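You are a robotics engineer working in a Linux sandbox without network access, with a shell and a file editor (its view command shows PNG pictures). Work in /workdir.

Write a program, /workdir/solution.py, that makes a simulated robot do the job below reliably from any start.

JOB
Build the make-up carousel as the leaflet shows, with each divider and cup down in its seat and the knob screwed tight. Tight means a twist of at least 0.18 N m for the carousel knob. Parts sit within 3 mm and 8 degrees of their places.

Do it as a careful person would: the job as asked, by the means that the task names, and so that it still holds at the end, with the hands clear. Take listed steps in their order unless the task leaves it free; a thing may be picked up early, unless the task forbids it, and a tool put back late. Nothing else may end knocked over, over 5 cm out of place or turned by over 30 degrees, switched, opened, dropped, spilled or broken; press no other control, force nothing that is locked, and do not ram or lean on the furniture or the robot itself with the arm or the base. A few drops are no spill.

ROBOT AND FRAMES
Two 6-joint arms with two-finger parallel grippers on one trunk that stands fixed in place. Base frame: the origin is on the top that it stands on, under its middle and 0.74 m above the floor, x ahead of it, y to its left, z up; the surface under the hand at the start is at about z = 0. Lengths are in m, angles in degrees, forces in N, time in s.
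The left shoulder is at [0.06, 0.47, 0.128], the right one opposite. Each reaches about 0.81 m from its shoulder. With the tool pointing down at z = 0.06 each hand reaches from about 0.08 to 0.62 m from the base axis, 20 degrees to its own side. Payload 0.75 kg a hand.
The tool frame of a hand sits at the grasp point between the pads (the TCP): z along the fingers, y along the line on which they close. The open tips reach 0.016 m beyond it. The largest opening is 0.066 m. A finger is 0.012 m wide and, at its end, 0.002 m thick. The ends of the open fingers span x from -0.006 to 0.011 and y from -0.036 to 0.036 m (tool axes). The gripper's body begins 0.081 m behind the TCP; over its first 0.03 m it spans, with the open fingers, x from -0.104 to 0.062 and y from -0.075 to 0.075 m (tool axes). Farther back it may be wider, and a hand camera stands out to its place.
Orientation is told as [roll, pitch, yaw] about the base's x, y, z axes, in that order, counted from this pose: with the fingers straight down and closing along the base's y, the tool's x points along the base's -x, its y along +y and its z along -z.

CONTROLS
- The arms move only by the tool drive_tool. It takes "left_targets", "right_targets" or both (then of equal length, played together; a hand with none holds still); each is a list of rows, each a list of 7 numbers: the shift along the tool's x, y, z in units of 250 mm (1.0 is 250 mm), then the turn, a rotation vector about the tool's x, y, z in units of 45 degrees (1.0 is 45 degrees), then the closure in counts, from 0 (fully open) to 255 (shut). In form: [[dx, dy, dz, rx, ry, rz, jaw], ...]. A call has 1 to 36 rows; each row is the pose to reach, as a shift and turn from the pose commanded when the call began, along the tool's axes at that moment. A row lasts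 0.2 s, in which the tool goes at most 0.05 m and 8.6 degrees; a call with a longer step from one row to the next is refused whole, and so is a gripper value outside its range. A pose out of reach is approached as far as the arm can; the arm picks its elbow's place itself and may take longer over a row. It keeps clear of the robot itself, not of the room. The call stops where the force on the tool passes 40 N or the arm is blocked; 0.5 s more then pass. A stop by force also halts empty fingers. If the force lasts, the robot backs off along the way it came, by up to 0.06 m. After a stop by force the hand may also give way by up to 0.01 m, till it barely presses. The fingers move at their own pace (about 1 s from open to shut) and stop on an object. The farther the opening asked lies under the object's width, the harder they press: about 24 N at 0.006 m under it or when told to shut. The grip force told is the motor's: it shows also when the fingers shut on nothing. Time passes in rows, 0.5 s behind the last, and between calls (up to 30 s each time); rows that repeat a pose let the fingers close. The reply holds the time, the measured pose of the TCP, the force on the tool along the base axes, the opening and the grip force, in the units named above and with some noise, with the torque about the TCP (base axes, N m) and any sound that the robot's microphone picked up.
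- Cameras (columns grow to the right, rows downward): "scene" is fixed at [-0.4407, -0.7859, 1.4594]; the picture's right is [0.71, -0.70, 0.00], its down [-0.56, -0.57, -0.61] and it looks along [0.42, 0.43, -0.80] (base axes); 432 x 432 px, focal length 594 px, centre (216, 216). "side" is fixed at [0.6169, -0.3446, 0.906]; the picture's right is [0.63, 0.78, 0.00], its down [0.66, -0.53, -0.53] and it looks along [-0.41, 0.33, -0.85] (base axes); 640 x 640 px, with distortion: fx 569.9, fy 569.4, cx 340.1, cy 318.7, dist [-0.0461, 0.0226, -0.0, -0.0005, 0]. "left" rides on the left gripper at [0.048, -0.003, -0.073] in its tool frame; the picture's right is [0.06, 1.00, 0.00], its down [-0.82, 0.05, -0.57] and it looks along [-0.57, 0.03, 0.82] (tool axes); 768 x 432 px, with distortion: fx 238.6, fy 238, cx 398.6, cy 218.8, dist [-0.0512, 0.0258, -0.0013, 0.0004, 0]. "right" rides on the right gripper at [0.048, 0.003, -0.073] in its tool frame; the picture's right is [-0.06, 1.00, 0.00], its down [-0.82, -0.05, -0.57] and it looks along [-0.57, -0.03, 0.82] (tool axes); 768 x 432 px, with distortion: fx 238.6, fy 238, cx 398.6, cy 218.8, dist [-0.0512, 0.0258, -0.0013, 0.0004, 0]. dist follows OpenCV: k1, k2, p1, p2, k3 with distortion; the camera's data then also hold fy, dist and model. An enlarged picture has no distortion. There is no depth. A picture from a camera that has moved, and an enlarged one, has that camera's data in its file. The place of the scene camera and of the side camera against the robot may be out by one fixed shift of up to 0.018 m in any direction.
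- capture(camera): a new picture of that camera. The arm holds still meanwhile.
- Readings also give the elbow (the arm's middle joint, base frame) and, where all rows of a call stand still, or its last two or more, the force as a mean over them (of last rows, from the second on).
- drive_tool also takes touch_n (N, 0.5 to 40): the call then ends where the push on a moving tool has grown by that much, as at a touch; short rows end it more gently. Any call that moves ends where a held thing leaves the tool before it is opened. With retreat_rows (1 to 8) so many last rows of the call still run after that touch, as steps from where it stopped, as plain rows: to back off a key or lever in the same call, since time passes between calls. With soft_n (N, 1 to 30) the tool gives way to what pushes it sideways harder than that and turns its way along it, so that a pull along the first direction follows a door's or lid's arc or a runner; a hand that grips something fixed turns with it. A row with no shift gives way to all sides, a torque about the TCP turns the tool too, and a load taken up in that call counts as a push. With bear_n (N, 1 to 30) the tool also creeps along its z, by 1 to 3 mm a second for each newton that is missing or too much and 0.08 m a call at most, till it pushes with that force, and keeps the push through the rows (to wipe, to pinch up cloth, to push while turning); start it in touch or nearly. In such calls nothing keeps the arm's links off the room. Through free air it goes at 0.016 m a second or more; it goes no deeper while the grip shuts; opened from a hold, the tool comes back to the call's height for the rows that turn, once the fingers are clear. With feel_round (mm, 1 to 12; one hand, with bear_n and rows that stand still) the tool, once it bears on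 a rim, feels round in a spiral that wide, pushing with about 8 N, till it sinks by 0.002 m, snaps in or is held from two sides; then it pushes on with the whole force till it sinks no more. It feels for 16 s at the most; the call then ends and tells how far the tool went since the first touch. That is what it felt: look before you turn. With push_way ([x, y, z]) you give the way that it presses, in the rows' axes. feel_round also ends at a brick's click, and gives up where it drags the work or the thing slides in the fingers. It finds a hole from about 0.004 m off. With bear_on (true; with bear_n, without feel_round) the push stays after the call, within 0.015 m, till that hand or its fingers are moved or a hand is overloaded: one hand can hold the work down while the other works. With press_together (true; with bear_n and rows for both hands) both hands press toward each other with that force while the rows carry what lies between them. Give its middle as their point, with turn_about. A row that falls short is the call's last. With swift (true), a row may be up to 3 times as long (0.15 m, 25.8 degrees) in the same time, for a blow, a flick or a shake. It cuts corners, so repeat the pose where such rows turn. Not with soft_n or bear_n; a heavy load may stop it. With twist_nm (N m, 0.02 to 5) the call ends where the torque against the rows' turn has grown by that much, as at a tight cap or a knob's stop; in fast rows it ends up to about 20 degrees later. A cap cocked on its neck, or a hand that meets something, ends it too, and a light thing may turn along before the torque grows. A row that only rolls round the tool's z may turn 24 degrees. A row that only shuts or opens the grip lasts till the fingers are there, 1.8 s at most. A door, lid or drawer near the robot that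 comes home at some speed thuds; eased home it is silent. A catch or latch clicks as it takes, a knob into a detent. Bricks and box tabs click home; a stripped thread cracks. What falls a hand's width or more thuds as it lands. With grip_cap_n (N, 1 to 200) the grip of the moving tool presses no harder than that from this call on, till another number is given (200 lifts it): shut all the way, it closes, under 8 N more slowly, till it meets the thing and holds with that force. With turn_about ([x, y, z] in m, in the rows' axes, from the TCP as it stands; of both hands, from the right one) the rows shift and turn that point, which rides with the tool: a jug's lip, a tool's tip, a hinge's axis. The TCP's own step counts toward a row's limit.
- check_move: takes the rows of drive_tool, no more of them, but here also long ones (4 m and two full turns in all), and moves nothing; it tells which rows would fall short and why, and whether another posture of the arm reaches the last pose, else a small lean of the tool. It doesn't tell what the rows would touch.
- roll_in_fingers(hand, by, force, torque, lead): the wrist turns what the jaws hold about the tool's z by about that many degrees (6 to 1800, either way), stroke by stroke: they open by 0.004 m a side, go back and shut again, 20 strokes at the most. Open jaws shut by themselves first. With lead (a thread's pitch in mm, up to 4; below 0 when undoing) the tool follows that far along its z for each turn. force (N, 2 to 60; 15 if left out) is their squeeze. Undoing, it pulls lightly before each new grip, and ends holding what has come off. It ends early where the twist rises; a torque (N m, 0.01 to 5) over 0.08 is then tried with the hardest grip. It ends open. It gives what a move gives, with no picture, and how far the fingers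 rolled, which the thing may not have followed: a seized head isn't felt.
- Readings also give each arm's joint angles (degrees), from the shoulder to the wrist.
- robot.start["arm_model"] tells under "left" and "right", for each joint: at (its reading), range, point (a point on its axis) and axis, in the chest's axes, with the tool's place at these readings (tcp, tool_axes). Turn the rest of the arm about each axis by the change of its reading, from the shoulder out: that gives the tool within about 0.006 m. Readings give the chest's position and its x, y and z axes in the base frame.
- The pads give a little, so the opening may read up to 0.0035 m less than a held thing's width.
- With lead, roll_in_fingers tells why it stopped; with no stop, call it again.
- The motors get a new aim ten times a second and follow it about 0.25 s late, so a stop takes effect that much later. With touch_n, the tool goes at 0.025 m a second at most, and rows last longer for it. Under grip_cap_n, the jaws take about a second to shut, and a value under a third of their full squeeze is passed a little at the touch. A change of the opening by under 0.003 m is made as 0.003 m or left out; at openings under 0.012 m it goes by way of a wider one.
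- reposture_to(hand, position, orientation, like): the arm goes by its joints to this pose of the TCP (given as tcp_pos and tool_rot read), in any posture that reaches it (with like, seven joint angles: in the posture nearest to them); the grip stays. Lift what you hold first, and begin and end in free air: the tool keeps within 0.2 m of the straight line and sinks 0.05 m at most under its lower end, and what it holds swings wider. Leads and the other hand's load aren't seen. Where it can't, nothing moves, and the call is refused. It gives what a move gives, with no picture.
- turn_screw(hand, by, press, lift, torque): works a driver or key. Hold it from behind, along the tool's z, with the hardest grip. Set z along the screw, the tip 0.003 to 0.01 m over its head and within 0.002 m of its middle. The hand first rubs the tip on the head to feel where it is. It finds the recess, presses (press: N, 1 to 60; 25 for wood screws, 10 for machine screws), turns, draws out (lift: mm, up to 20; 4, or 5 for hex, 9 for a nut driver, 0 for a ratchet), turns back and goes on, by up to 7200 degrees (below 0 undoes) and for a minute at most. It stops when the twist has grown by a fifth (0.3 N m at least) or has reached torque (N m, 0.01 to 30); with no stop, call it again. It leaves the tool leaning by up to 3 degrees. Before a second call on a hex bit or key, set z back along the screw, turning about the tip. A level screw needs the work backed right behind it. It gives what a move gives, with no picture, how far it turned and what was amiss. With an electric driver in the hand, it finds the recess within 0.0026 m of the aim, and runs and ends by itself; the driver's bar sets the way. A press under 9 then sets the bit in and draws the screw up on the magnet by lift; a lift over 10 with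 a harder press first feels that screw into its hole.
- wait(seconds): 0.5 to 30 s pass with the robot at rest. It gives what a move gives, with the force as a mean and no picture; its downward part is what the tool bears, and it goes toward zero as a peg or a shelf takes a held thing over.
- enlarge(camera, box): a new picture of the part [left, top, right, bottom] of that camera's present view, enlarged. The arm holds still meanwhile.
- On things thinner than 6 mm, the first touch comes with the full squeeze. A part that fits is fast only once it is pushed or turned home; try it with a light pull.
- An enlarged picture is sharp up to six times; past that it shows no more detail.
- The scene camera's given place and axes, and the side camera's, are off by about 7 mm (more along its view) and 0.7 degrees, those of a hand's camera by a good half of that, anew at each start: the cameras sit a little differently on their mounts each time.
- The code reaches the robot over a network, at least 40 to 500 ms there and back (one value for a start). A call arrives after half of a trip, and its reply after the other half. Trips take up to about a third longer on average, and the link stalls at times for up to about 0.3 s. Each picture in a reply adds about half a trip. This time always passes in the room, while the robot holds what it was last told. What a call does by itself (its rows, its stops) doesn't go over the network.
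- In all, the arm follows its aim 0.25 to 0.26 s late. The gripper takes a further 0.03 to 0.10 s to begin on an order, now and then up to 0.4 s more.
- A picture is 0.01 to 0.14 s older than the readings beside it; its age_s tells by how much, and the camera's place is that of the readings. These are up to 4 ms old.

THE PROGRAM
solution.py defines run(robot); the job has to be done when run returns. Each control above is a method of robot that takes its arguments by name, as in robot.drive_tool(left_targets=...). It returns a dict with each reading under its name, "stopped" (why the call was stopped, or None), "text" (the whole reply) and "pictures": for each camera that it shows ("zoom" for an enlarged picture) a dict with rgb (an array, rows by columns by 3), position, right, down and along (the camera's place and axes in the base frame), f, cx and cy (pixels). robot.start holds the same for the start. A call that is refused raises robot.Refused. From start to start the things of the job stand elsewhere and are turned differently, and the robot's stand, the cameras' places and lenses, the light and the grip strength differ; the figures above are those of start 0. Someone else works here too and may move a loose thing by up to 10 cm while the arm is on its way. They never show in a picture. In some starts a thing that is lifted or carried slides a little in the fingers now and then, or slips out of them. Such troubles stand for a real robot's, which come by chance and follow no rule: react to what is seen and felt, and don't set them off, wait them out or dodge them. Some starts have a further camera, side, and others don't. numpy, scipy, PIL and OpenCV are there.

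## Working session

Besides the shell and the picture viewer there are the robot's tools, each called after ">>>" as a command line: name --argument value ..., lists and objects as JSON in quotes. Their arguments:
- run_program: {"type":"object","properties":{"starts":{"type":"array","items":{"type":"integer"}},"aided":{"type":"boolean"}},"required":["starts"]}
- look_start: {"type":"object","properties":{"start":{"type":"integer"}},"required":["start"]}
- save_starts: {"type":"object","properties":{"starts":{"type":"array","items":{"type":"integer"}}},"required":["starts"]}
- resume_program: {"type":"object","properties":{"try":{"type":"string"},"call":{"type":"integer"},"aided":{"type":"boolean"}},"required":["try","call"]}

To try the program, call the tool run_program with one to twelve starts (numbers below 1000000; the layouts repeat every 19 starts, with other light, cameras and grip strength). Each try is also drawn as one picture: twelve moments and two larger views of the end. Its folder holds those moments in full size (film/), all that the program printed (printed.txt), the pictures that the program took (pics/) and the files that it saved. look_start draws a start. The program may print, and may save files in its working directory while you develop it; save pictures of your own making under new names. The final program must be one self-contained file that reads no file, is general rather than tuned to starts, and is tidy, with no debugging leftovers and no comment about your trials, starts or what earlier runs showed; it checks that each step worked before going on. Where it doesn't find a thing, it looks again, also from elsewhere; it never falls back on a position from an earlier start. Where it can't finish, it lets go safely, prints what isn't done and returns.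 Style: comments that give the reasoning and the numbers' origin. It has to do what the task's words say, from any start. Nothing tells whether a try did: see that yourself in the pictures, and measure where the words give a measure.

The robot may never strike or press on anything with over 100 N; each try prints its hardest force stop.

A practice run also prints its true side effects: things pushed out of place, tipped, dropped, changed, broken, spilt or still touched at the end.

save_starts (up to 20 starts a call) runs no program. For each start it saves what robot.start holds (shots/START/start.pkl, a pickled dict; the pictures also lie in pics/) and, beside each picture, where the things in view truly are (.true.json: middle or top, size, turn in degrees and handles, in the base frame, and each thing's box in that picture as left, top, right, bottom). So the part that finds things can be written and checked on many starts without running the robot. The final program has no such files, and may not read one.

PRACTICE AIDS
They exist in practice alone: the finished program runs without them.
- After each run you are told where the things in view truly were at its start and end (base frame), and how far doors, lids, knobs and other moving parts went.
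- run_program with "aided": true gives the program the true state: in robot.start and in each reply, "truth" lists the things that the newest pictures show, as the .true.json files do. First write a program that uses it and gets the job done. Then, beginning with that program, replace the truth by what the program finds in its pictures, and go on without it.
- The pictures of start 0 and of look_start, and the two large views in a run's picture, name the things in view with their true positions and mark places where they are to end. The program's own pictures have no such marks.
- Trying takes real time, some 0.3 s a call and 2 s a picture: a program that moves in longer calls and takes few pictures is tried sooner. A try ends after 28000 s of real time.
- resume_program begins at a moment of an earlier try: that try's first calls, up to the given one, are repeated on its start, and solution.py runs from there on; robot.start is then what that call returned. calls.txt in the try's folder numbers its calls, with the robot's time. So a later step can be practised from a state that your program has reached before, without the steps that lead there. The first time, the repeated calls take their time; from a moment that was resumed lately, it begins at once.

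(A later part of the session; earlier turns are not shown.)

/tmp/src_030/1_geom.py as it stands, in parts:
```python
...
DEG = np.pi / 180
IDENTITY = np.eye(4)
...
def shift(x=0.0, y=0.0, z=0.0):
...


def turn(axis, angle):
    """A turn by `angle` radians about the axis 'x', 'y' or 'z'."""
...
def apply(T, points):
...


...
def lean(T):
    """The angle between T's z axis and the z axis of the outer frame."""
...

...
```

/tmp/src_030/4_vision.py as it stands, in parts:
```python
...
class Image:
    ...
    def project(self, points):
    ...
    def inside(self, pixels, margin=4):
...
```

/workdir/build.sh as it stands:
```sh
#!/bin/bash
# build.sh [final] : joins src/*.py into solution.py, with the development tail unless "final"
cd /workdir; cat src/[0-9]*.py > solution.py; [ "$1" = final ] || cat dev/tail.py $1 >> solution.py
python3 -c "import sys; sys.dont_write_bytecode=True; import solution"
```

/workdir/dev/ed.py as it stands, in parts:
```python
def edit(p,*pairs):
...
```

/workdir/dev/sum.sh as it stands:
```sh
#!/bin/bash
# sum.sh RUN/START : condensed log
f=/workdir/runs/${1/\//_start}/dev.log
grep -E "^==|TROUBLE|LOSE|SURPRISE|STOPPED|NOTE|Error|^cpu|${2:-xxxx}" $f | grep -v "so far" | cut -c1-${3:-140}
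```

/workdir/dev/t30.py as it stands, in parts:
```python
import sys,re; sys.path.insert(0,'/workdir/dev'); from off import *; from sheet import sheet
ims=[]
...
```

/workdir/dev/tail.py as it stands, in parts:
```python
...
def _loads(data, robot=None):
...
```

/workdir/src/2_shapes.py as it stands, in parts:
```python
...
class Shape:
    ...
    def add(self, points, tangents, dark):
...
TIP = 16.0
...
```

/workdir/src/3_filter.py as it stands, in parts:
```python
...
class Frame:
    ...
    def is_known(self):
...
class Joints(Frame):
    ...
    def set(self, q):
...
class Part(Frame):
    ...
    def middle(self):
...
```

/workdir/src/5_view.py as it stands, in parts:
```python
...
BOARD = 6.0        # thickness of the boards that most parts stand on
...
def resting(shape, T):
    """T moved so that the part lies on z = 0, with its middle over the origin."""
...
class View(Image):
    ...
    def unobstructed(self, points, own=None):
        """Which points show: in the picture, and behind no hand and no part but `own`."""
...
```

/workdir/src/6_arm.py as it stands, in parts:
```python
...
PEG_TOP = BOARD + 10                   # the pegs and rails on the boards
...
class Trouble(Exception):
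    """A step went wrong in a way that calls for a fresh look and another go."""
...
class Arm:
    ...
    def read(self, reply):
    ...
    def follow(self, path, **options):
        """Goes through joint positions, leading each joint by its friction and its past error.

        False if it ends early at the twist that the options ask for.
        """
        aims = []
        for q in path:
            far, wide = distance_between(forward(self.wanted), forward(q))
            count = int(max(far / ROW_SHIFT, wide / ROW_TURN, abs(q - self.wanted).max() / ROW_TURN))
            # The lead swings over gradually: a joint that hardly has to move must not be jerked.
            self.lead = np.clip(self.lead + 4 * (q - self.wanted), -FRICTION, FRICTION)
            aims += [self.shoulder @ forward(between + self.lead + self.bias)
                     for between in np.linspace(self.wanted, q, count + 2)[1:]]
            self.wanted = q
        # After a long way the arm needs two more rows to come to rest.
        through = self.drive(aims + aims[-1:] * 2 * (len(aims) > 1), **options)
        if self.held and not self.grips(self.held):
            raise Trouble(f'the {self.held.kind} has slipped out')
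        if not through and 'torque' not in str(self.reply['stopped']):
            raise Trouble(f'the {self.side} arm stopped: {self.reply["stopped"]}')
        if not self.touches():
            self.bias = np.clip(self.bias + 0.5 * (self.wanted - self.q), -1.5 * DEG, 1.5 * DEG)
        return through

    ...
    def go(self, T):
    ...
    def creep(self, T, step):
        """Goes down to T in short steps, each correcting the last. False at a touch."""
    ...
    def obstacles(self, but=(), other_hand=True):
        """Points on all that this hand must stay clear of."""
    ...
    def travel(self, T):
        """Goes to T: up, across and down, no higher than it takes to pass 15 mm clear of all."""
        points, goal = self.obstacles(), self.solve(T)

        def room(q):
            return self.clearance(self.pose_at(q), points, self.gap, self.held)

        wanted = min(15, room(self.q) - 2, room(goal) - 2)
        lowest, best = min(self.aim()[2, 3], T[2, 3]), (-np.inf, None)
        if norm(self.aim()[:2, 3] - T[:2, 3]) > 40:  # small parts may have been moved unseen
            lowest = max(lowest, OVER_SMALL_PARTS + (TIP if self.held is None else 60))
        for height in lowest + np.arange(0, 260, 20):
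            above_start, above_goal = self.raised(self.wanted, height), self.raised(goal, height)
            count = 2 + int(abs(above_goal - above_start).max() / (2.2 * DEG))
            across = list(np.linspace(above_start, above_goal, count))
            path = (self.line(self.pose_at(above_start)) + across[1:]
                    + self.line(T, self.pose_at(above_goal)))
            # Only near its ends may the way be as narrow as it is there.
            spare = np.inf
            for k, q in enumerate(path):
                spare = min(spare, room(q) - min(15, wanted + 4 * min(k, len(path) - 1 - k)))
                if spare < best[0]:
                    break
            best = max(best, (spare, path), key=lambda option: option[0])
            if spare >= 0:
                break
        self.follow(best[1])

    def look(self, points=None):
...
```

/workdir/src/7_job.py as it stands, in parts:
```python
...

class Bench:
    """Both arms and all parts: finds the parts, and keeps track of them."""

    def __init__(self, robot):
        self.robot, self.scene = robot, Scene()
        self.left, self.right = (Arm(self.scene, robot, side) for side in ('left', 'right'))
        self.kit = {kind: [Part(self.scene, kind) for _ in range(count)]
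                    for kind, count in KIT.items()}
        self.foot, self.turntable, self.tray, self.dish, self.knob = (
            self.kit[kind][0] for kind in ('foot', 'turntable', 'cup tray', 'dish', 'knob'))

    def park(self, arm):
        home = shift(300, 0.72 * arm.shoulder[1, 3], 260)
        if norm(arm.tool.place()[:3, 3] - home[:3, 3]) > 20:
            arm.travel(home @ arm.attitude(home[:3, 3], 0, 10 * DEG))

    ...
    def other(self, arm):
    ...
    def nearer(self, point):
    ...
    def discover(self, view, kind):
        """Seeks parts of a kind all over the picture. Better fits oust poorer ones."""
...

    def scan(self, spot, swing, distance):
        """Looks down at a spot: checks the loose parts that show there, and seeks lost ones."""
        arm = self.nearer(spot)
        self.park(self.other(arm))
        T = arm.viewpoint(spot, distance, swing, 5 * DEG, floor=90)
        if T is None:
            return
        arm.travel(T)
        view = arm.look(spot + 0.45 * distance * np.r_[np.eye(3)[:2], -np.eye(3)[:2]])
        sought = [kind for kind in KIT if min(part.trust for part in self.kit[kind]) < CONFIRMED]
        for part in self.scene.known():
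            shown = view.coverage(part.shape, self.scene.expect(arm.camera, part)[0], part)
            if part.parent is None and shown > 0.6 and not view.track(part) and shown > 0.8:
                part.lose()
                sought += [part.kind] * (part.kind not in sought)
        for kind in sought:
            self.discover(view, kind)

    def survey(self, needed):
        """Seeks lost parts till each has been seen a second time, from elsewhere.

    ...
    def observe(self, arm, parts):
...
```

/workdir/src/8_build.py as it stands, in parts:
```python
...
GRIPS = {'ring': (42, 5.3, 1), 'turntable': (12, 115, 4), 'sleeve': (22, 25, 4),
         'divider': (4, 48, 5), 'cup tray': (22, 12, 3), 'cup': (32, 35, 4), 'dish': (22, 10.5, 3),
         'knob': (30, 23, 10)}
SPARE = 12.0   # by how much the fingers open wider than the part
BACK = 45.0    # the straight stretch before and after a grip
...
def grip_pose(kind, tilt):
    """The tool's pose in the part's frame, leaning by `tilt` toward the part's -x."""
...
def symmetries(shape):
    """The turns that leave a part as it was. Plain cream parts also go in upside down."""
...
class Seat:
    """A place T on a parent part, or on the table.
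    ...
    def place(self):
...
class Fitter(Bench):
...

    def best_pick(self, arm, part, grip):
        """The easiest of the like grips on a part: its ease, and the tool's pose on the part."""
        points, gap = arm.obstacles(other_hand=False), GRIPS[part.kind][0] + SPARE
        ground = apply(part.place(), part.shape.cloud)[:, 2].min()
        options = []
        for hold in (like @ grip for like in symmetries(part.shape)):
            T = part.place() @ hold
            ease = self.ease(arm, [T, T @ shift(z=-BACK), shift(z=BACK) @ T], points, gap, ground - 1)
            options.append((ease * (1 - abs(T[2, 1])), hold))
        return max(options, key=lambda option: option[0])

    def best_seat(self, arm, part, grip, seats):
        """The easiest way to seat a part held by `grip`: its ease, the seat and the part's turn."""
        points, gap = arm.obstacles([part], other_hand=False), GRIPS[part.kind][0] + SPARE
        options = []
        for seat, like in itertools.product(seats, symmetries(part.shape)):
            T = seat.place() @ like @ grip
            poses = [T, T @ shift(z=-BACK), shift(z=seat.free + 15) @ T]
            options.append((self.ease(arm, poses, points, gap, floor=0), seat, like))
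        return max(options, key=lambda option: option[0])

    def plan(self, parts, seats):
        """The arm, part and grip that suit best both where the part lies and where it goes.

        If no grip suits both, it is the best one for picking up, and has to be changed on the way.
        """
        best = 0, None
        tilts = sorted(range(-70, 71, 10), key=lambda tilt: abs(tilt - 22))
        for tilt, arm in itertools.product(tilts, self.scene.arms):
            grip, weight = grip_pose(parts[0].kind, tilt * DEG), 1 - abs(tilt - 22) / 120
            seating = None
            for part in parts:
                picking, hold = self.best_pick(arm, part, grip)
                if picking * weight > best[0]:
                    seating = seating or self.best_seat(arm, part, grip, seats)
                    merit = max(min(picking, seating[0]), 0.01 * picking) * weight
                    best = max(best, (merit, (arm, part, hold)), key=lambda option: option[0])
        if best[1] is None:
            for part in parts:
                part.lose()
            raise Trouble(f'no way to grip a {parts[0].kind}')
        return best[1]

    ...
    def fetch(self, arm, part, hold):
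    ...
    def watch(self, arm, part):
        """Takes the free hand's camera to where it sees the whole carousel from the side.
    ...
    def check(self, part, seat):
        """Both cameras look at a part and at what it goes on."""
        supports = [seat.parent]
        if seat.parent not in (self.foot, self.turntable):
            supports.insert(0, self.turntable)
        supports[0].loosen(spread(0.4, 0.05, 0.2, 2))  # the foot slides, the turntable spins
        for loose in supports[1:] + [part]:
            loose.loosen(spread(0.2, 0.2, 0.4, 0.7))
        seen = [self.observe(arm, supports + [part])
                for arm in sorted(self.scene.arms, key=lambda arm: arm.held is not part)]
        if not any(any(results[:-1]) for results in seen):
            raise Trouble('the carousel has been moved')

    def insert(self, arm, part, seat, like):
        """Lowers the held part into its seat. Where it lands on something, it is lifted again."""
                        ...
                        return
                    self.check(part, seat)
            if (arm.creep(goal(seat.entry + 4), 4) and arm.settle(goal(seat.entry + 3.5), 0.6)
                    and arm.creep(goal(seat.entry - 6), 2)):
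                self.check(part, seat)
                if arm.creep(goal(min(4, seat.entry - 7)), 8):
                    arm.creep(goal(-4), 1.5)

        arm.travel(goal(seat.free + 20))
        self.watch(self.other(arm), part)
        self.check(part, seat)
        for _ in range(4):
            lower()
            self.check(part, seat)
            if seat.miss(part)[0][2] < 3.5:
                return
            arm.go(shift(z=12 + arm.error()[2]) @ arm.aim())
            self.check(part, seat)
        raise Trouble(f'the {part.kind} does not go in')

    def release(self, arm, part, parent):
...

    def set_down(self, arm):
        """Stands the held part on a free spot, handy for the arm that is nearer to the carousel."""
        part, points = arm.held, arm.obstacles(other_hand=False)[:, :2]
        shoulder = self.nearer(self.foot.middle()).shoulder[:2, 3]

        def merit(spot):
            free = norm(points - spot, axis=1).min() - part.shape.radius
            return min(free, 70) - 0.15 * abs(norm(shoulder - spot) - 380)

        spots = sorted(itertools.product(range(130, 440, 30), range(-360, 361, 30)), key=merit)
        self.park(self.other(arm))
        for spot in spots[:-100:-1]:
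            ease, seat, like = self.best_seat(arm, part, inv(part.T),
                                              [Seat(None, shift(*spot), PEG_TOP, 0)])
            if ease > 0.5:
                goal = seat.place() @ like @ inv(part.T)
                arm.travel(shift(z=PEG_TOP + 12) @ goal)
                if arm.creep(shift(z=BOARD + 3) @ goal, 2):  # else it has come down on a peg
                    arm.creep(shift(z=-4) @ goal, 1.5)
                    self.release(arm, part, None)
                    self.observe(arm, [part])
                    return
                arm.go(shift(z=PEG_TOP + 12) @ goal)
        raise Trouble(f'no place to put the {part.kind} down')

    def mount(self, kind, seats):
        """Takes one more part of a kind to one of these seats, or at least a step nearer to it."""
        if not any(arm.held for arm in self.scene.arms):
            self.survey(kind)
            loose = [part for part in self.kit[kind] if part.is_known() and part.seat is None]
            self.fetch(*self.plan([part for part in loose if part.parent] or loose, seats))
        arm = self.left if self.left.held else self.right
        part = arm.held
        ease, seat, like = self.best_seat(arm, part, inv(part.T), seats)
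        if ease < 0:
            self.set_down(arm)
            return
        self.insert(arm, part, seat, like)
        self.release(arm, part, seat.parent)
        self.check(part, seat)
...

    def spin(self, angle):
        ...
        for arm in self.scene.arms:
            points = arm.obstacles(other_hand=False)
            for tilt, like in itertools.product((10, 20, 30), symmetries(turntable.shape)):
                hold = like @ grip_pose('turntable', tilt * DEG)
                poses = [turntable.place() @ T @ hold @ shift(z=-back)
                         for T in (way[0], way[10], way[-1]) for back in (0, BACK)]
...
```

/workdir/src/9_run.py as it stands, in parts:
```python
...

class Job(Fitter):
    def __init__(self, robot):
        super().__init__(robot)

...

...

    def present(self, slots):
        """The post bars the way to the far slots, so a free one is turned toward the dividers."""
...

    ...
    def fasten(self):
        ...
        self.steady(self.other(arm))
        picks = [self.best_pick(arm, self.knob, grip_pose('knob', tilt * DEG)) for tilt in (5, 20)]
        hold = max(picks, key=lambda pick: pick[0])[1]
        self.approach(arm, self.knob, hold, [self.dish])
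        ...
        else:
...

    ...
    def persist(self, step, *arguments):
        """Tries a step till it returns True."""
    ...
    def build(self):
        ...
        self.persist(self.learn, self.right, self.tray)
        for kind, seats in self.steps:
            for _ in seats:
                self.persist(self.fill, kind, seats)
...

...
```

View /workdir/pics/o.png

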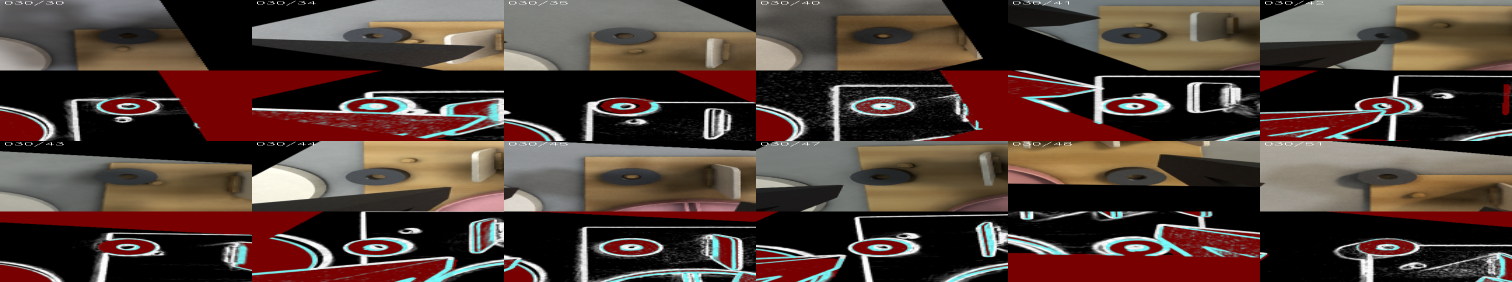

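```bash
cd /workdir; cat > /tmp/e2.py <<'P'
import sys; sys.path.insert(0,'/workdir/dev'); from ed import edit
edit('src/7_job.py',
('''

class Bench:''','''# The cells of a map of the work area, at half the pegs' height.
CELL = 3
MAP = np.moveaxis(np.mgrid[0:520:CELL, -560:560:CELL, BOARD + 4:BOARD + 5][..., 0], 0, -1)


class Bench:'''),
('''
    def park(self''','''        self.clutter = np.full(MAP.shape[:2], 0.25)  # 0 is bare, 1 an edge; unseen lies between

    def park(self'''),
('''    def scan(self''','''    def note_clutter(self, view):
        """Maps the edges that show between the parts: pegs, rails and the boards' borders."""
        points = apply(inv(view.camera.place()), MAP)
        shown = view.inside(view.project(points))
        shown[shown] = view.unobstructed(points[shown])
        shown = cv2.erode(shown.astype(np.uint8), np.ones((3, 3))) > 0
        columns, rows = view.project(points[shown]).astype(int).T
        edges = cv2.blur(np.max(view.directions, 0), (5, 5))[rows, columns]
        self.clutter[shown] += 0.7 * (edges - self.clutter[shown])

    def clutter_at(self, points):
        cells = np.round((points[:, :2] - MAP[0, 0, :2]) / CELL).astype(int)
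        rows, columns = np.clip(cells, 0, np.array(self.clutter.shape) - 1).T
        return np.sort(self.clutter[rows, columns])[-4:].mean()

    def scan(self'''),
('''            self.discover(view, kind)

    def survey''','''            self.discover(view, kind)
        self.note_clutter(view)

    def survey'''))
edit('src/8_build.py',
(('''    def best_pick(''','''    def best_seat('''),'''    def best_pick(self, arm, part, grip, points):
        """The easiest of the like grips on a part: its ease, and the tool's pose on the part."""
        gap = GRIPS[part.kind][0] + SPARE
        ground = apply(part.place(), part.shape.cloud)[:, 2].min()
        tips = [(x, side * (gap / 2 + y), TIP)
                for x in (-6, -2, 2, 6) for y in (-3, 0, 3, 6) for side in (1, -1)]
        options = []
        for hold in (like @ grip for like in symmetries(part.shape)):
            T = part.place() @ hold
            poses, swept = [T, T @ shift(z=-BACK), shift(z=BACK) @ T], apply(T, tips)
            ease = self.ease(arm, poses, points, gap, floor=ground - 1) * (1 - abs(T[2, 1]))
            if swept[:, 2].min() < PEG_TOP + 2:
                ease *= 1 - 0.9 * self.clutter_at(swept)
            options.append((ease, hold))
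        return max(options, key=lambda option: option[0])

'''),
('''            seating = None
''','''            seating, points = None, arm.obstacles(other_hand=False)
'''),
('self.best_pick(arm, part, grip)','self.best_pick(arm, part, grip, points)'),
(('''    def set_down(self''','''    def mount('''),'''    def free_spots(self, part):
        """Ways to leave a part on the table, the best first.

        A good spot is bare, open all round, well away from the carousel, and handy for the arm
        that is nearer to the carousel. A sleeve may also be left lying, as it doesn't roll.
        """
        arm, centre = self.nearer(self.foot.middle()), self.foot.middle()[:2]
        points = arm.obstacles([part], other_hand=False)[:, :2]
        patch = np.mgrid[-1:1:21j, -1:1:21j].reshape(2, -1).T * (part.shape.radius + 8)

        def merit(spot):
            free = min(norm(points - spot, axis=1).min(), norm(centre - spot) - 130)
            return (min(free - part.shape.radius, 70) - 80 * self.clutter_at(patch + spot)
                    - 0.15 * abs(norm(arm.shoulder[:2, 3] - spot) - 380))

        rests = [IDENTITY]
        if part.kind == 'sleeve':
            rests += [resting(part.shape, turn('z', way * DEG) @ turn('y', 90 * DEG))
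                      for way in (0, 45, 90, 135)]
        spots = sorted(itertools.product(range(130, 440, 20), range(-360, 361, 20)), key=merit)
        return [Seat(None, shift(*spot) @ rest, PEG_TOP, 0)
                for spot in spots[:-150:-1] for rest in rests]

    def set_down(self, arm):
        part = arm.held
        self.park(self.other(arm))
        for spot in self.free_spots(part):
            ease, _, like = self.best_seat(arm, part, inv(part.T), [spot])
            if ease > 0.5:
                goal = spot.place() @ like @ inv(part.T)
                arm.travel(shift(z=PEG_TOP + 12) @ goal)
                if arm.creep(shift(z=BOARD + 3) @ goal, 2):  # else it has come down on a peg
                    arm.creep(shift(z=-4) @ goal, 1.5)
                    self.release(arm, part, None)
                    self.observe(arm, [part])
                    return
                arm.go(shift(z=PEG_TOP + 12) @ goal)
        raise Trouble(f'there is no place to put the {part.kind} down')

'''))
edit('src/9_run.py',
('''

class Job(''','''# How far out and up the carousel reaches once parts of a kind are on it; a sleeve means the post.
BULK = {'turntable': (85, 41), 'sleeve': (16, 171), 'divider': (80, 86), 'cup tray': (74, 101),
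        'cup': (66, 138)}


class Job('''),
('''    def present(self''','''    def hemmed_in(self):
        """The parts that the growing carousel would leave no good grip on when their turn comes."""
        centre, bulk, found = self.foot.middle() * [1, 1, 0], np.zeros((0, 3)), []

        def best_ease(part, more):
            return max(self.best_pick(arm, part, grip_pose(part.kind, tilt * DEG),
                                      np.vstack([arm.obstacles(other_hand=False), more]))[0]
                       for arm in self.scene.arms for tilt in range(-20, 71, 10))

        for kind, _ in self.steps:
            radius, top = BULK.get(kind, (0, 0))
            wall = [(radius * np.cos(a), radius * np.sin(a), z)
                    for a in np.arange(0, 360, 6) * DEG for z in range(top, 24, -8)]
            bulk = np.vstack([bulk, np.reshape(wall, (-1, 3)) + centre])
            for part in self.kit[kind] * (kind not in ('ring', 'turntable')):
                if part.is_known() and norm(part.middle() - centre) < 200:
                    if best_ease(part, bulk) < min(0.6, 0.7 * best_ease(part, bulk[:0])):
                        found.append(part)
        return found

    def make_room(self):
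        """Moves one more of these parts away. True if there is none."""
        if not any(arm.held for arm in self.scene.arms):
            self.survey('ring')
            parts = self.hemmed_in()[:1]
            if not parts:
                return True
            self.fetch(*self.plan(parts, self.free_spots(parts[0])[:10]))
        self.set_down(self.left if self.left.held else self.right)
        return False

    def present(self'''),
('''        picks = [self.best_pick(arm, self.knob, grip_pose('knob', tilt * DEG)) for tilt in (5, 20)]
''','''        points = arm.obstacles(other_hand=False)
        picks = [self.best_pick(arm, self.knob, grip_pose('knob', tilt * DEG), points)
                 for tilt in (5, 20)]
'''),
('''        for kind, seats in self.steps:
            for _ in seats:''','''        self.persist(self.make_room)
        for kind, seats in self.steps:
            for _ in seats:'''))
P
python3 /tmp/e2.py && ./build.sh; cat > dev/t31.py <<'P'
import sys,re,glob,time; sys.path.insert(0,'/workdir/dev'); from off import *
done=set()
for d in sorted(glob.glob('/workdir/runs/0[23]*'),reverse=True):
    st=int(d.split('start')[1]); fs=sorted(glob.glob(d+'/s/m*.pkl'),key=lambda f:int(f.split('/m')[-1][:-4]))
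    if st%19 in done or len(fs)<2 or int(fs[0].split('/m')[-1][:-4])>400: continue
    try: calls,j=S._loads(open(fs[1],'rb').read())
    except Exception as e: print(d,e); continue
    if not all(p.is_known() for p in j.scene.parts): continue
    done.add(st%19); j.clutter=np.zeros(MAP.shape[:2])
    for a in j.scene.arms: a.failures=[]
    t=time.time(); h=j.hemmed_in(); c=j.foot.middle()
    print(d[-11:],st%19,[(p.kind,round(norm((p.middle()-c)[:2])),round(lean(p.place())/DEG)) for p in h],'| near',[(p.kind,round(norm((p.middle()-c)[:2]))) for p in j.scene.parts if 20<norm((p.middle()-c)[:2])<150 and p not in h],f'{time.time()-t:.0f}s')
P
python3 dev/t31.py
```

```text
030_start51 13 [] | near [('dish', 129), ('knob', 109)] 5s
030_start48 10 [('knob', 133, 0)] | near [('dish', 148)] 4s
030_start47 9 [('dish', 125, 0)] | near [] 4s
030_start45 7 [('knob', 152, 0)] | near [('sleeve', 114)] 4s
030_start44 6 [('dish', 125, 0), ('knob', 147, 75)] | near [] 5s
030_start43 5 [('sleeve', 85, 68), ('sleeve', 85, 68)] | near [('knob', 132)] 6s
030_start42 4 [] | near [('dish', 143), ('knob', 144)] 5s
030_start41 3 [] | near [('knob', 117), ('ring', 128)] 6s
030_start40 2 [] | near [('sleeve', 123)] 4s
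030_start35 16 [] | near [('knob', 138), ('sleeve', 135)] 7s
030_start34 15 [] | near [('knob', 116), ('sleeve', 119)] 8s
030_start30 11 [] | near [('sleeve', 132)] 6s
028_start39 1 [] | near [('cup', 124), ('sleeve', 129)] 8s
028_start38 0 [] | near [('sleeve', 125)] 5s
028_start37 18 [] | near [('dish', 147), ('knob', 145), ('sleeve', 118)] 6s
028_start36 17 [] | near [('dish', 123)] 6s
028_start33 14 [] | near [('cup', 144), ('sleeve', 124)] 6s
028_start31 12 [] | near [('knob', 130)] 6s
```

>>> run_program --starts '[43,44,47,40]' --aided true

```text
start 43: the program ran to its end; ended at 802 s after 314 calls; force stops 0; side effects: none; picture: runs/031_start43/film.png
truly, at the start (base frame, m): carousel foot middle [0.322, 0.08, 0.026], turned -90.0 degrees; glide ring middle [0.217, 0.195, 0.011], turned 85.0 degrees; turntable tray middle [0.392, 0.309, 0.079], turned -92.0 degrees; carousel divider middle [0.242, 0.426, 0.035], turned -2.0 degrees; carousel divider middle [0.24, 0.376, 0.035], turned -2.0 degrees; carousel divider middle [0.238, 0.326, 0.035], turned -2.0 degrees; carousel divider middle [0.236, 0.276, 0.035], turned -2.0 degrees; carousel sleeve middle [0.29, 0.001, 0.017], turned 81.0 degrees; cup tray middle [0.408, -0.207, 0.016], turned -90.0 degrees; brush cup middle [0.319, -0.08, 0.029], turned -19.0 degrees; brush cup middle [0.235, -0.133, 0.029], turned -79.0 degrees; brush cup middle [0.23, -0.189, 0.029], turned -90.0 degrees; brush cup middle [0.082, -0.29, 0.023], turned -127.0 degrees; carousel sleeve middle [0.289, -0.157, 0.023], turned -76.0 degrees; ring dish middle [0.423, -0.051, 0.014], turned -48.0 degrees; carousel knob middle [0.454, 0.082, 0.016], turned 98.0 degrees
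truly, at the end (base frame, m): carousel foot middle [0.322, 0.08, 0.026], turned -90.0 degrees; glide ring middle [0.322, 0.08, 0.021], turned 104.0 degrees; turntable tray middle [0.431, 0.365, 0.079], turned -89.0 degrees; carousel divider middle [0.242, 0.426, 0.035], turned -2.0 degrees; carousel divider middle [0.24, 0.376, 0.035], turned -2.0 degrees; carousel divider middle [0.238, 0.326, 0.035], turned -2.0 degrees; carousel divider middle [0.236, 0.276, 0.035], turned -2.0 degrees; carousel sleeve middle [0.132, 0.142, 0.017], turned -179.0 degrees; cup tray middle [0.408, -0.207, 0.016], turned -90.0 degrees; brush cup middle [0.319, -0.08, 0.029], turned -19.0 degrees; brush cup middle [0.235, -0.133, 0.029], turned -79.0 degrees; brush cup middle [0.23, -0.189, 0.029], turned -90.0 degrees; brush cup middle [0.082, -0.29, 0.023], turned -127.0 degrees; carousel sleeve middle [0.289, -0.157, 0.023], turned -76.0 degrees; ring dish middle [0.423, -0.051, 0.014], turned -48.0 degrees; carousel knob middle [0.454, 0.082, 0.016], turned 98.0 degrees
Stopped because the left arm stopped: None. Not in place: turntable, sleeve, divider, divider, divider, divider, cup tray, sleeve, cup, cup, cup, cup, dish, knob. The knob is not tight.

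start 44: the program ran to its end; ended at 816 s after 345 calls; force stops 0; side effects: none; picture: runs/031_start44/film.png
truly, at the start (base frame, m): carousel foot middle [0.315, -0.016, 0.026], turned -92.0 degrees; glide ring middle [0.282, 0.094, 0.011], turned 179.0 degrees; turntable tray middle [0.397, 0.215, 0.079], turned -90.0 degrees; carousel divider middle [0.242, 0.325, 0.035], turned 0.0 degrees; carousel divider middle [0.242, 0.275, 0.035], turned 0.0 degrees; carousel divider middle [0.242, 0.225, 0.035], turned 0.0 degrees; carousel divider middle [0.242, 0.175, 0.035], turned 0.0 degrees; carousel sleeve middle [0.333, -0.185, 0.023], turned 89.0 degrees; cup tray middle [0.408, -0.307, 0.016], turned -90.0 degrees; brush cup middle [0.205, -0.137, 0.029], turned 35.0 degrees; brush cup middle [0.23, -0.221, 0.029], turned -90.0 degrees; brush cup middle [0.281, -0.281, 0.029], turned -17.0 degrees; brush cup middle [0.153, -0.281, 0.023], turned -21.0 degrees; carousel sleeve middle [0.224, -0.316, 0.023], turned 84.0 degrees; ring dish middle [0.44, -0.024, 0.008], turned -48.0 degrees; carousel knob middle [0.44, -0.094, 0.014], turned 38.0 degrees
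truly, at the end (base frame, m): carousel foot middle [0.315, -0.016, 0.026], turned -92.0 degrees; glide ring middle [0.315, -0.016, 0.021], turned -149.0 degrees; turntable tray middle [0.435, 0.253, 0.079], turned -91.0 degrees; carousel divider middle [0.242, 0.325, 0.035], turned 0.0 degrees; carousel divider middle [0.242, 0.275, 0.035], turned 0.0 degrees; carousel divider middle [0.242, 0.225, 0.035], turned 0.0 degrees; carousel divider middle [0.242, 0.175, 0.035], turned 0.0 degrees; carousel sleeve middle [0.333, -0.185, 0.023], turned 89.0 degrees; cup tray middle [0.408, -0.307, 0.016], turned -90.0 degrees; brush cup middle [0.205, -0.137, 0.029], turned 35.0 degrees; brush cup middle [0.23, -0.221, 0.029], turned -90.0 degrees; brush cup middle [0.281, -0.281, 0.029], turned -17.0 degrees; brush cup middle [0.153, -0.281, 0.023], turned -21.0 degrees; carousel sleeve middle [0.224, -0.316, 0.023], turned 84.0 degrees; ring dish middle [0.133, 0.114, 0.008], turned -1.0 degrees; carousel knob middle [0.13, -0.186, 0.016], turned -122.0 degrees
Stopped because the left arm stopped: None. Not in place: turntable, sleeve, divider, divider, divider, divider, cup tray, sleeve, cup, cup, cup, cup, dish, knob. The knob is not tight.

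start 47: the program ran to its end; ended at 816 s after 364 calls; force stops 0; side effects: none; picture: runs/031_start47/film.png
truly, at the start (base frame, m): carousel foot middle [0.322, 0.03, 0.026], turned -90.0 degrees; glide ring middle [0.255, 0.142, 0.011], turned -98.0 degrees; turntable tray middle [0.377, 0.267, 0.079], turned -87.0 degrees; carousel divider middle [0.217, 0.369, 0.035], turned 3.0 degrees; carousel divider middle [0.219, 0.319, 0.035], turned 3.0 degrees; carousel divider middle [0.222, 0.269, 0.035], turned 3.0 degrees; carousel divider middle [0.225, 0.219, 0.035], turned 3.0 degrees; carousel sleeve middle [0.156, -0.186, 0.011], turned 85.0 degrees; cup tray middle [0.408, -0.257, 0.016], turned -90.0 degrees; brush cup middle [0.195, -0.074, 0.029], turned -46.0 degrees; brush cup middle [0.236, -0.176, 0.029], turned -128.0 degrees; brush cup middle [0.302, -0.253, 0.029], turned -95.0 degrees; brush cup middle [0.183, -0.347, 0.026], turned 49.0 degrees; carousel sleeve middle [0.326, -0.157, 0.023], turned -6.0 degrees; ring dish middle [0.445, 0.01, 0.008], turned 77.0 degrees; carousel knob middle [0.483, -0.087, 0.022], turned -2.0 degrees
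truly, at the end (base frame, m): carousel foot middle [0.321, 0.032, 0.026], turned -90.0 degrees; glide ring middle [0.321, 0.031, 0.021], turned -78.0 degrees; turntable tray middle [0.431, 0.296, 0.079], turned -90.0 degrees; carousel divider middle [0.217, 0.369, 0.035], turned 3.0 degrees; carousel divider middle [0.219, 0.319, 0.035], turned 3.0 degrees; carousel divider middle [0.222, 0.269, 0.035], turned 3.0 degrees; carousel divider middle [0.225, 0.219, 0.035], turned 3.0 degrees; carousel sleeve middle [0.156, -0.186, 0.011], turned 85.0 degrees; cup tray middle [0.408, -0.257, 0.016], turned -90.0 degrees; brush cup middle [0.195, -0.074, 0.029], turned -46.0 degrees; brush cup middle [0.236, -0.176, 0.029], turned -128.0 degrees; brush cup middle [0.302, -0.253, 0.029], turned -95.0 degrees; brush cup middle [0.183, -0.347, 0.026], turned 49.0 degrees; carousel sleeve middle [0.326, -0.157, 0.023], turned -6.0 degrees; ring dish middle [0.131, 0.157, 0.008], turned 90.0 degrees; carousel knob middle [0.483, -0.087, 0.022], turned -2.0 degrees
Stopped because the left arm stopped: None. Not in place: turntable, sleeve, divider, divider, divider, divider, cup tray, sleeve, cup, cup, cup, cup, dish, knob. The knob is not tight.

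start 40: the program ran to its end; ended at 783 s after 342 calls; force stops 2, the hardest at 40 N; side effects: none; picture: runs/031_start40/film.png
truly, at the start (base frame, m): carousel foot middle [0.252, 0.037, 0.026], turned -83.0 degrees; glide ring middle [0.192, 0.165, 0.011], turned -90.0 degrees; turntable tray middle [0.347, 0.265, 0.079], turned -90.0 degrees; carousel divider middle [0.192, 0.375, 0.035], turned 0.0 degrees; carousel divider middle [0.192, 0.325, 0.035], turned 0.0 degrees; carousel divider middle [0.192, 0.275, 0.035], turned 0.0 degrees; carousel divider middle [0.192, 0.225, 0.035], turned 0.0 degrees; carousel sleeve middle [0.194, -0.071, 0.023], turned 76.0 degrees; cup tray middle [0.358, -0.257, 0.016], turned -90.0 degrees; brush cup middle [0.206, -0.117, 0.029], turned -173.0 degrees; brush cup middle [0.218, -0.177, 0.029], turned 12.0 degrees; brush cup middle [0.18, -0.239, 0.029], turned -90.0 degrees; brush cup middle [0.085, -0.304, 0.023], turned -105.0 degrees; carousel sleeve middle [0.236, -0.264, 0.023], turned -77.0 degrees; ring dish middle [0.408, -0.023, 0.008], turned -5.0 degrees; carousel knob middle [0.406, -0.148, 0.022], turned -32.0 degrees
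truly, at the end (base frame, m): carousel foot middle [0.252, 0.037, 0.026], turned -83.0 degrees; glide ring middle [0.252, 0.037, 0.021], turned -104.0 degrees; turntable tray middle [0.39, 0.302, 0.079], turned 0.0 degrees; carousel divider middle [0.192, 0.375, 0.035], turned 0.0 degrees; carousel divider middle [0.192, 0.325, 0.035], turned 0.0 degrees; carousel divider middle [0.192, 0.275, 0.035], turned 0.0 degrees; carousel divider middle [0.192, 0.225, 0.035], turned 0.0 degrees; carousel sleeve middle [0.194, -0.071, 0.023], turned 76.0 degrees; cup tray middle [0.358, -0.257, 0.016], turned -90.0 degrees; brush cup middle [0.206, -0.117, 0.029], turned -173.0 degrees; brush cup middle [0.218, -0.177, 0.029], turned 12.0 degrees; brush cup middle [0.18, -0.239, 0.029], turned -90.0 degrees; brush cup middle [0.085, -0.304, 0.023], turned -105.0 degrees; carousel sleeve middle [0.236, -0.264, 0.023], turned -77.0 degrees; ring dish middle [0.408, -0.023, 0.008], turned -5.0 degrees; carousel knob middle [0.406, -0.148, 0.022], turned -32.0 degrees
Stopped because the left arm stopped: stopped in row 35 (left hand): the force on the tool passed its limit at 40 N (the readings are from after the stop) (hand on the other arm); the commanded pose is now the measured one. Not in place: turntable, sleeve, divider, divider, divider, divider, cup tray, sleeve, cup, cup, cup, cup, dish, knob. The knob is not tight.
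```

```bash
cd /workdir; dev/sum.sh 031/43 | head -30; grep -n -A22 "== fetch turntable" runs/031_start43/dev.log | head -34 | cut -c1-200; dev/sum.sh 031/40 | head -16
```

```text
   SURPRISE sleeve
== fetch sleeve left [285.  -3.  17.] tilt 30 q [-55.  38.  91. -46.  35. -90.]
== set down call 123
== mount ring call 148
== fetch ring left [214. 191.  10.] tilt 10 q [-59.  14. 120.  -2.  40.  42.]
== insert ring in hand [ 0.31  0.16 -1.75  0.01  1.13 -0.  ]
== mount turntable call 208
== fetch turntable left [391. 304.  79.] tilt 20 q [-34.   6. 107.  19.  51. -32.]
== insert turntable in hand [ 0.73  0.23 -0.55 -0.15  0.2   0.  ]
!! TROUBLE the carousel has been moved
== mount turntable call 263
== insert turntable in hand [ 0.62  0.27 -0.25 -0.05  0.25 -0.06]
   NOTE 264 {'left hand out of reach, approached as far as the arm can': 'row 26 (row 26: the arm would meet the other arm; short by 0.011 m
!! TROUBLE the left arm stopped: None
== mount turntable call 269
== insert turntable in hand [ 0.61  0.27 -0.25 -0.04  0.25 -0.06]
   NOTE 270 {'left hand out of reach, approached as far as the arm can': 'row 28 (row 28: the arm would meet the other arm; short by 0.007 m
!! TROUBLE the left arm stopped: None
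== mount turntable call 275
== insert turntable in hand [ 0.61  0.27 -0.25 -0.04  0.25 -0.06]
   NOTE 276 {'left hand out of reach, approached as far as the arm can': 'row 26 (row 26: the arm would meet the other arm; short by 0.008 m
!! TROUBLE the left arm stopped: None
== mount turntable call 281
== insert turntable in hand [ 0.61  0.27 -0.25 -0.04  0.25 -0.06]
   NOTE 282 {'left hand out of reach, approached as far as the arm can': 'row 28 (row 28: the arm would meet the other arm; short by 0.006 m
!! TROUBLE the left arm stopped: None
== mount turntable call 287
== insert turntable in hand [ 0.61  0.27 -0.25 -0.04  0.25 -0.06]
   NOTE 288 {'left hand out of reach, approached as far as the arm can': 'row 26 (row 26: the arm would meet the other arm; short by 0.01 m 
!! TROUBLE the left arm stopped: None
380:== fetch turntable left [391. 304.  79.] tilt 20 q [-34.   6. 107.  19.  51. -32.]
381-   move 209 right n=18 at [ 300.5 -338.9  260.7] err [ 0.45 -0.5   0.71] F [5.4, 2.5, 3.0] gap 66.0 
382-   jaw 210 left 24.0 -> 23.5 grip 0.0
383-   move 211 left n=28 at [370.1 302.6 174.3] err [-1.27 -2.87 -0.21] F [0.6, -0.7, 3.4] gap 23.5 
384--- view 59 left f=444 call 212 cpu 73
385-   match turntable 0.89 n=635 d [ 0.29 -0.03  0.23  0.03  0.02 -0.02] sd [0.56 0.56 0.5  0.31 0.31 0.31]
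386-   move 213 left n=1 at [372.7 304.4 168.2] err [-1.31 -0.9   0.94] F [0.4, -0.4, 3.2] gap 23.5 
387-   move 214 left n=1 at [375.6 305.1 161.3] err [-1.09 -0.05  1.16] F [-0.3, -0.9, 3.1] gap 23.5 
388-   move 215 left n=1 at [379.9 306.  154.5] err [0.69 0.95 1.57] F [0.1, -0.8, 2.7] gap 23.5 
389--- view 60 left f=399 call 216 cpu 74
390-   match turntable 0.91 n=585 d [ 0.04  0.07  0.19  0.01  0.01 -0.01] sd [0.46 0.47 0.47 0.31 0.31 0.31]
391-   move 217 left n=1 at [380.9 306.7 150.1] err [ 0.79  1.73 -0.18] F [-0.1, 0.3, 3.7] gap 23.5 
392-   move 218 left n=1 at [381.8 305.  147.2] err [ 0.73  0.02 -0.53] F [-0.1, 1.0, 3.8] gap 23.5 
393-   move 219 left n=1 at [381.8 304.6 145.8] err [-0.27 -0.29  0.7 ] F [-0.7, -0.2, 3.6] gap 23.5 
394-   move 220 left n=1 at [382.5 303.9 142.7] err [-0.44 -0.96  0.16] F [-0.5, -0.6, 2.5] gap 23.5 
395-   move 221 left n=1 at [382.7 303.3 139.7] err [-1.25 -1.45 -0.34] F [0.6, -1.5, 3.6] gap 23.5 
396-   move 222 left n=1 at [384.2 303.8 136.7] err [-0.63 -1.   -0.74] F [-0.1, -1.2, 2.6] gap 23.5 
397-   move 223 left n=1 at [384.3 304.3 133.5] err [-1.49 -0.39 -1.35] F [-1.9, 0.7, -0.3] gap 23.5 
398-   move 224 left n=1 at [385.8 305.4 132.3] err [-0.93  0.72  0.06] F [-1.1, -0.4, 2.7] gap 23.5 
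399--- view 61 left f=337 call 225 cpu 74
400-   match turntable 0.91 n=582 d [-0.13 -0.35 -0.02 -0.02  0.03 -0.01] sd [0.45 0.46 0.46 0.31 0.31 0.31]
401-   move 226 left n=1 at [386.  305.9 131.8] err [-0.68  1.16 -0.45] F [-2.4, 0.6, 2.1] gap 23.5 
402-   move 227 left n=1 at [386.1 305.9 131.4] err [-0.57  1.25 -0.83] F [-1.7, 0.3, 2.1] gap 23.5 
== mount ring call 78
== fetch ring left [195. 162.   9.] tilt 0 q [-65.  18. 112.  -7.  48. -13.]
== insert ring in hand [-0.6   0.01 -1.32  0.1  -0.21  0.  ]
== mount turntable call 142
== fetch turntable left [349. 264.  79.] tilt 20 q [-41.   2. 110.  11.  53. -44.]
   STOPPED 162 stopped in row 6 (left hand): the held thing left the tool; the commanded pose is now the measured one
   NOTE 162 {'stopped in row 6 (left hand)': 'the held thing left the tool; the commanded pose is now the measured one'}
!! TROUBLE the turntable has slipped out
   LOSE turntable [350. 267. 125.]
== mount turntable call 166
== fetch turntable left [346. 267.  79.] tilt 20 q [-22.   5. 107. -27.  60.  83.]
== insert turntable in hand [-0.72 -0.09 -0.1  -0.01 -0.08 -0.15]
!! TROUBLE the carousel has been moved
== mount turntable call 221
== insert turntable in hand [-0.82 -0.09  0.06  0.   -0.03 -0.15]
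!! TROUBLE the carousel has been moved
```

```bash
cd /workdir; cat > /tmp/e3.py <<'P'
import sys; sys.path.insert(0,'/workdir/dev'); from ed import edit
edit('src/8_build.py',
('''        """Both cameras look at a part and at what it goes on."""''','''        """Both cameras look at a part and at what it goes on. False if neither finds the latter."""'''),
('''        if not any(any(results[:-1]) for results in seen):
            raise Trouble('the carousel has been moved')
''','''        return any(any(results[:-1]) for results in seen)
'''),
('''        arm.travel(goal(seat.free + 20))
        self.watch(self.other(arm), part)
        self.check(part, seat)
''','''        self.park(self.other(arm))
        arm.travel(goal(seat.free + 20))
        self.watch(self.other(arm), part)
        if not self.check(part, seat):
            raise Trouble('the carousel has been moved')
'''))
edit('src/6_arm.py',
('''        self.follow(best[1])
''','''        if min(best[0] + 15, room(goal)) < -5:  # the bodies are drawn some millimetres too large
            raise Trouble(f'the {self.side} hand has no free way')
        self.follow(best[1])
'''),
('''raise Trouble(f'the {self.side} arm stopped: {self.reply["stopped"]}')''','''raise Trouble(f'the {self.side} arm: {self.reply["stopped"] or "out of reach"}')'''))
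P
python3 /tmp/e3.py && ./build.sh; dev/seg.sh 031/43 100 148 150 | grep -v "n=1 " | head -60
```

```text
 move 100 left n=27 at [292.6 40.6 63.4] err [0.7 1.4 -1.0] F [5.0, -6.9, -3.3] gap 34.0
-- view 40 left f=1013 call 101 cpu 63
 match sleeve 0.7 n=134 d [-0.6 -0.3 -0.1 -0.0 0.1 0.1]
-- view 41 left f=916 call 105 cpu 63
 match sleeve 0.7 n=133 d [-0.1 -0.0 0.0 -0.0 0.0 0.0]
-- view 42 left f=809 call 114 cpu 63
 match sleeve 0.7 n=125 d [-0.0 0.0 0.2 -0.0 0.0 0.2]
 jaw 121 left 0.0 -> 20.7 grip 32.9
     T sleeve [289, 1, 17] tilt 69 yaw 79.0
 move 122 left n=3 at [285.4 13. 68.3] err [-1.6 1.2 -5.8] F [0.6, -2.8, -6.3] gap 20.7
     T sleeve [287, 3, 55] tilt 68 yaw 81.0
-- view 43 left f=676 call 123 cpu 64
 match sleeve 0.7 n=109 d [-1.1 0.5 -0.7 0.7 0.2 -0.2]
== set down call 123
 move 127 left n=117 at [134.9 142.8 66.8] err [-0.4 2.5 3.0] F [0.9, -0.5, 3.1] gap 20.7
     T sleeve [230, 37, 107] tilt 54 yaw -20.0
     T sleeve [178, 86, 104] tilt 30 yaw -94.0
     T sleeve [137, 138, 111] tilt 3 yaw -171.0
     T sleeve [132, 146, 49] tilt 1 yaw -180.0
     T sleeve [132, 145, 45] tilt 0 yaw -179.0
     T sleeve [133, 145, 41] tilt 0 yaw -179.0
     T sleeve [132, 144, 38] tilt 0 yaw -180.0
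     T sleeve [133, 144, 37] tilt 0 yaw -180.0
     T sleeve [133, 143, 35] tilt 0 yaw -180.0
     T sleeve [132, 143, 35] tilt 0 yaw -180.0
     T sleeve [134, 140, 33] tilt 1 yaw -179.0
     T sleeve [134, 141, 31] tilt 1 yaw -180.0
     T sleeve [133, 142, 29] tilt 0 yaw -180.0
     T sleeve [132, 144, 26] tilt 0 yaw -180.0
     T sleeve [131, 144, 24] tilt 1 yaw -180.0
     T sleeve [132, 143, 22] tilt 0 yaw -180.0
     T sleeve [132, 143, 21] tilt 0 yaw -180.0
     T sleeve [131, 144, 20] tilt 0 yaw -180.0
     T sleeve [132, 143, 18] tilt 0 yaw -180.0
     T sleeve [132, 142, 17] tilt 0 yaw -179.0
 jaw 146 left 34.0 -> 34.0 grip 0.1
 move 147 left n=4 at [158.4 139.3 70.6] err [0.3 -0.5 -1.5] F [-0.4, -1.1, -4.5] gap 34.0
-- view 44 left f=920 call 148 cpu 64
 match sleeve 0.8 n=134 d [1.5 -0.6 0.3 -0.2 0.0 0.0]
== mount ring call 148
== fetch ring left [214. 191. 10.] tilt 10 q [-59. 14. 120. -2. 40. 42.]
```

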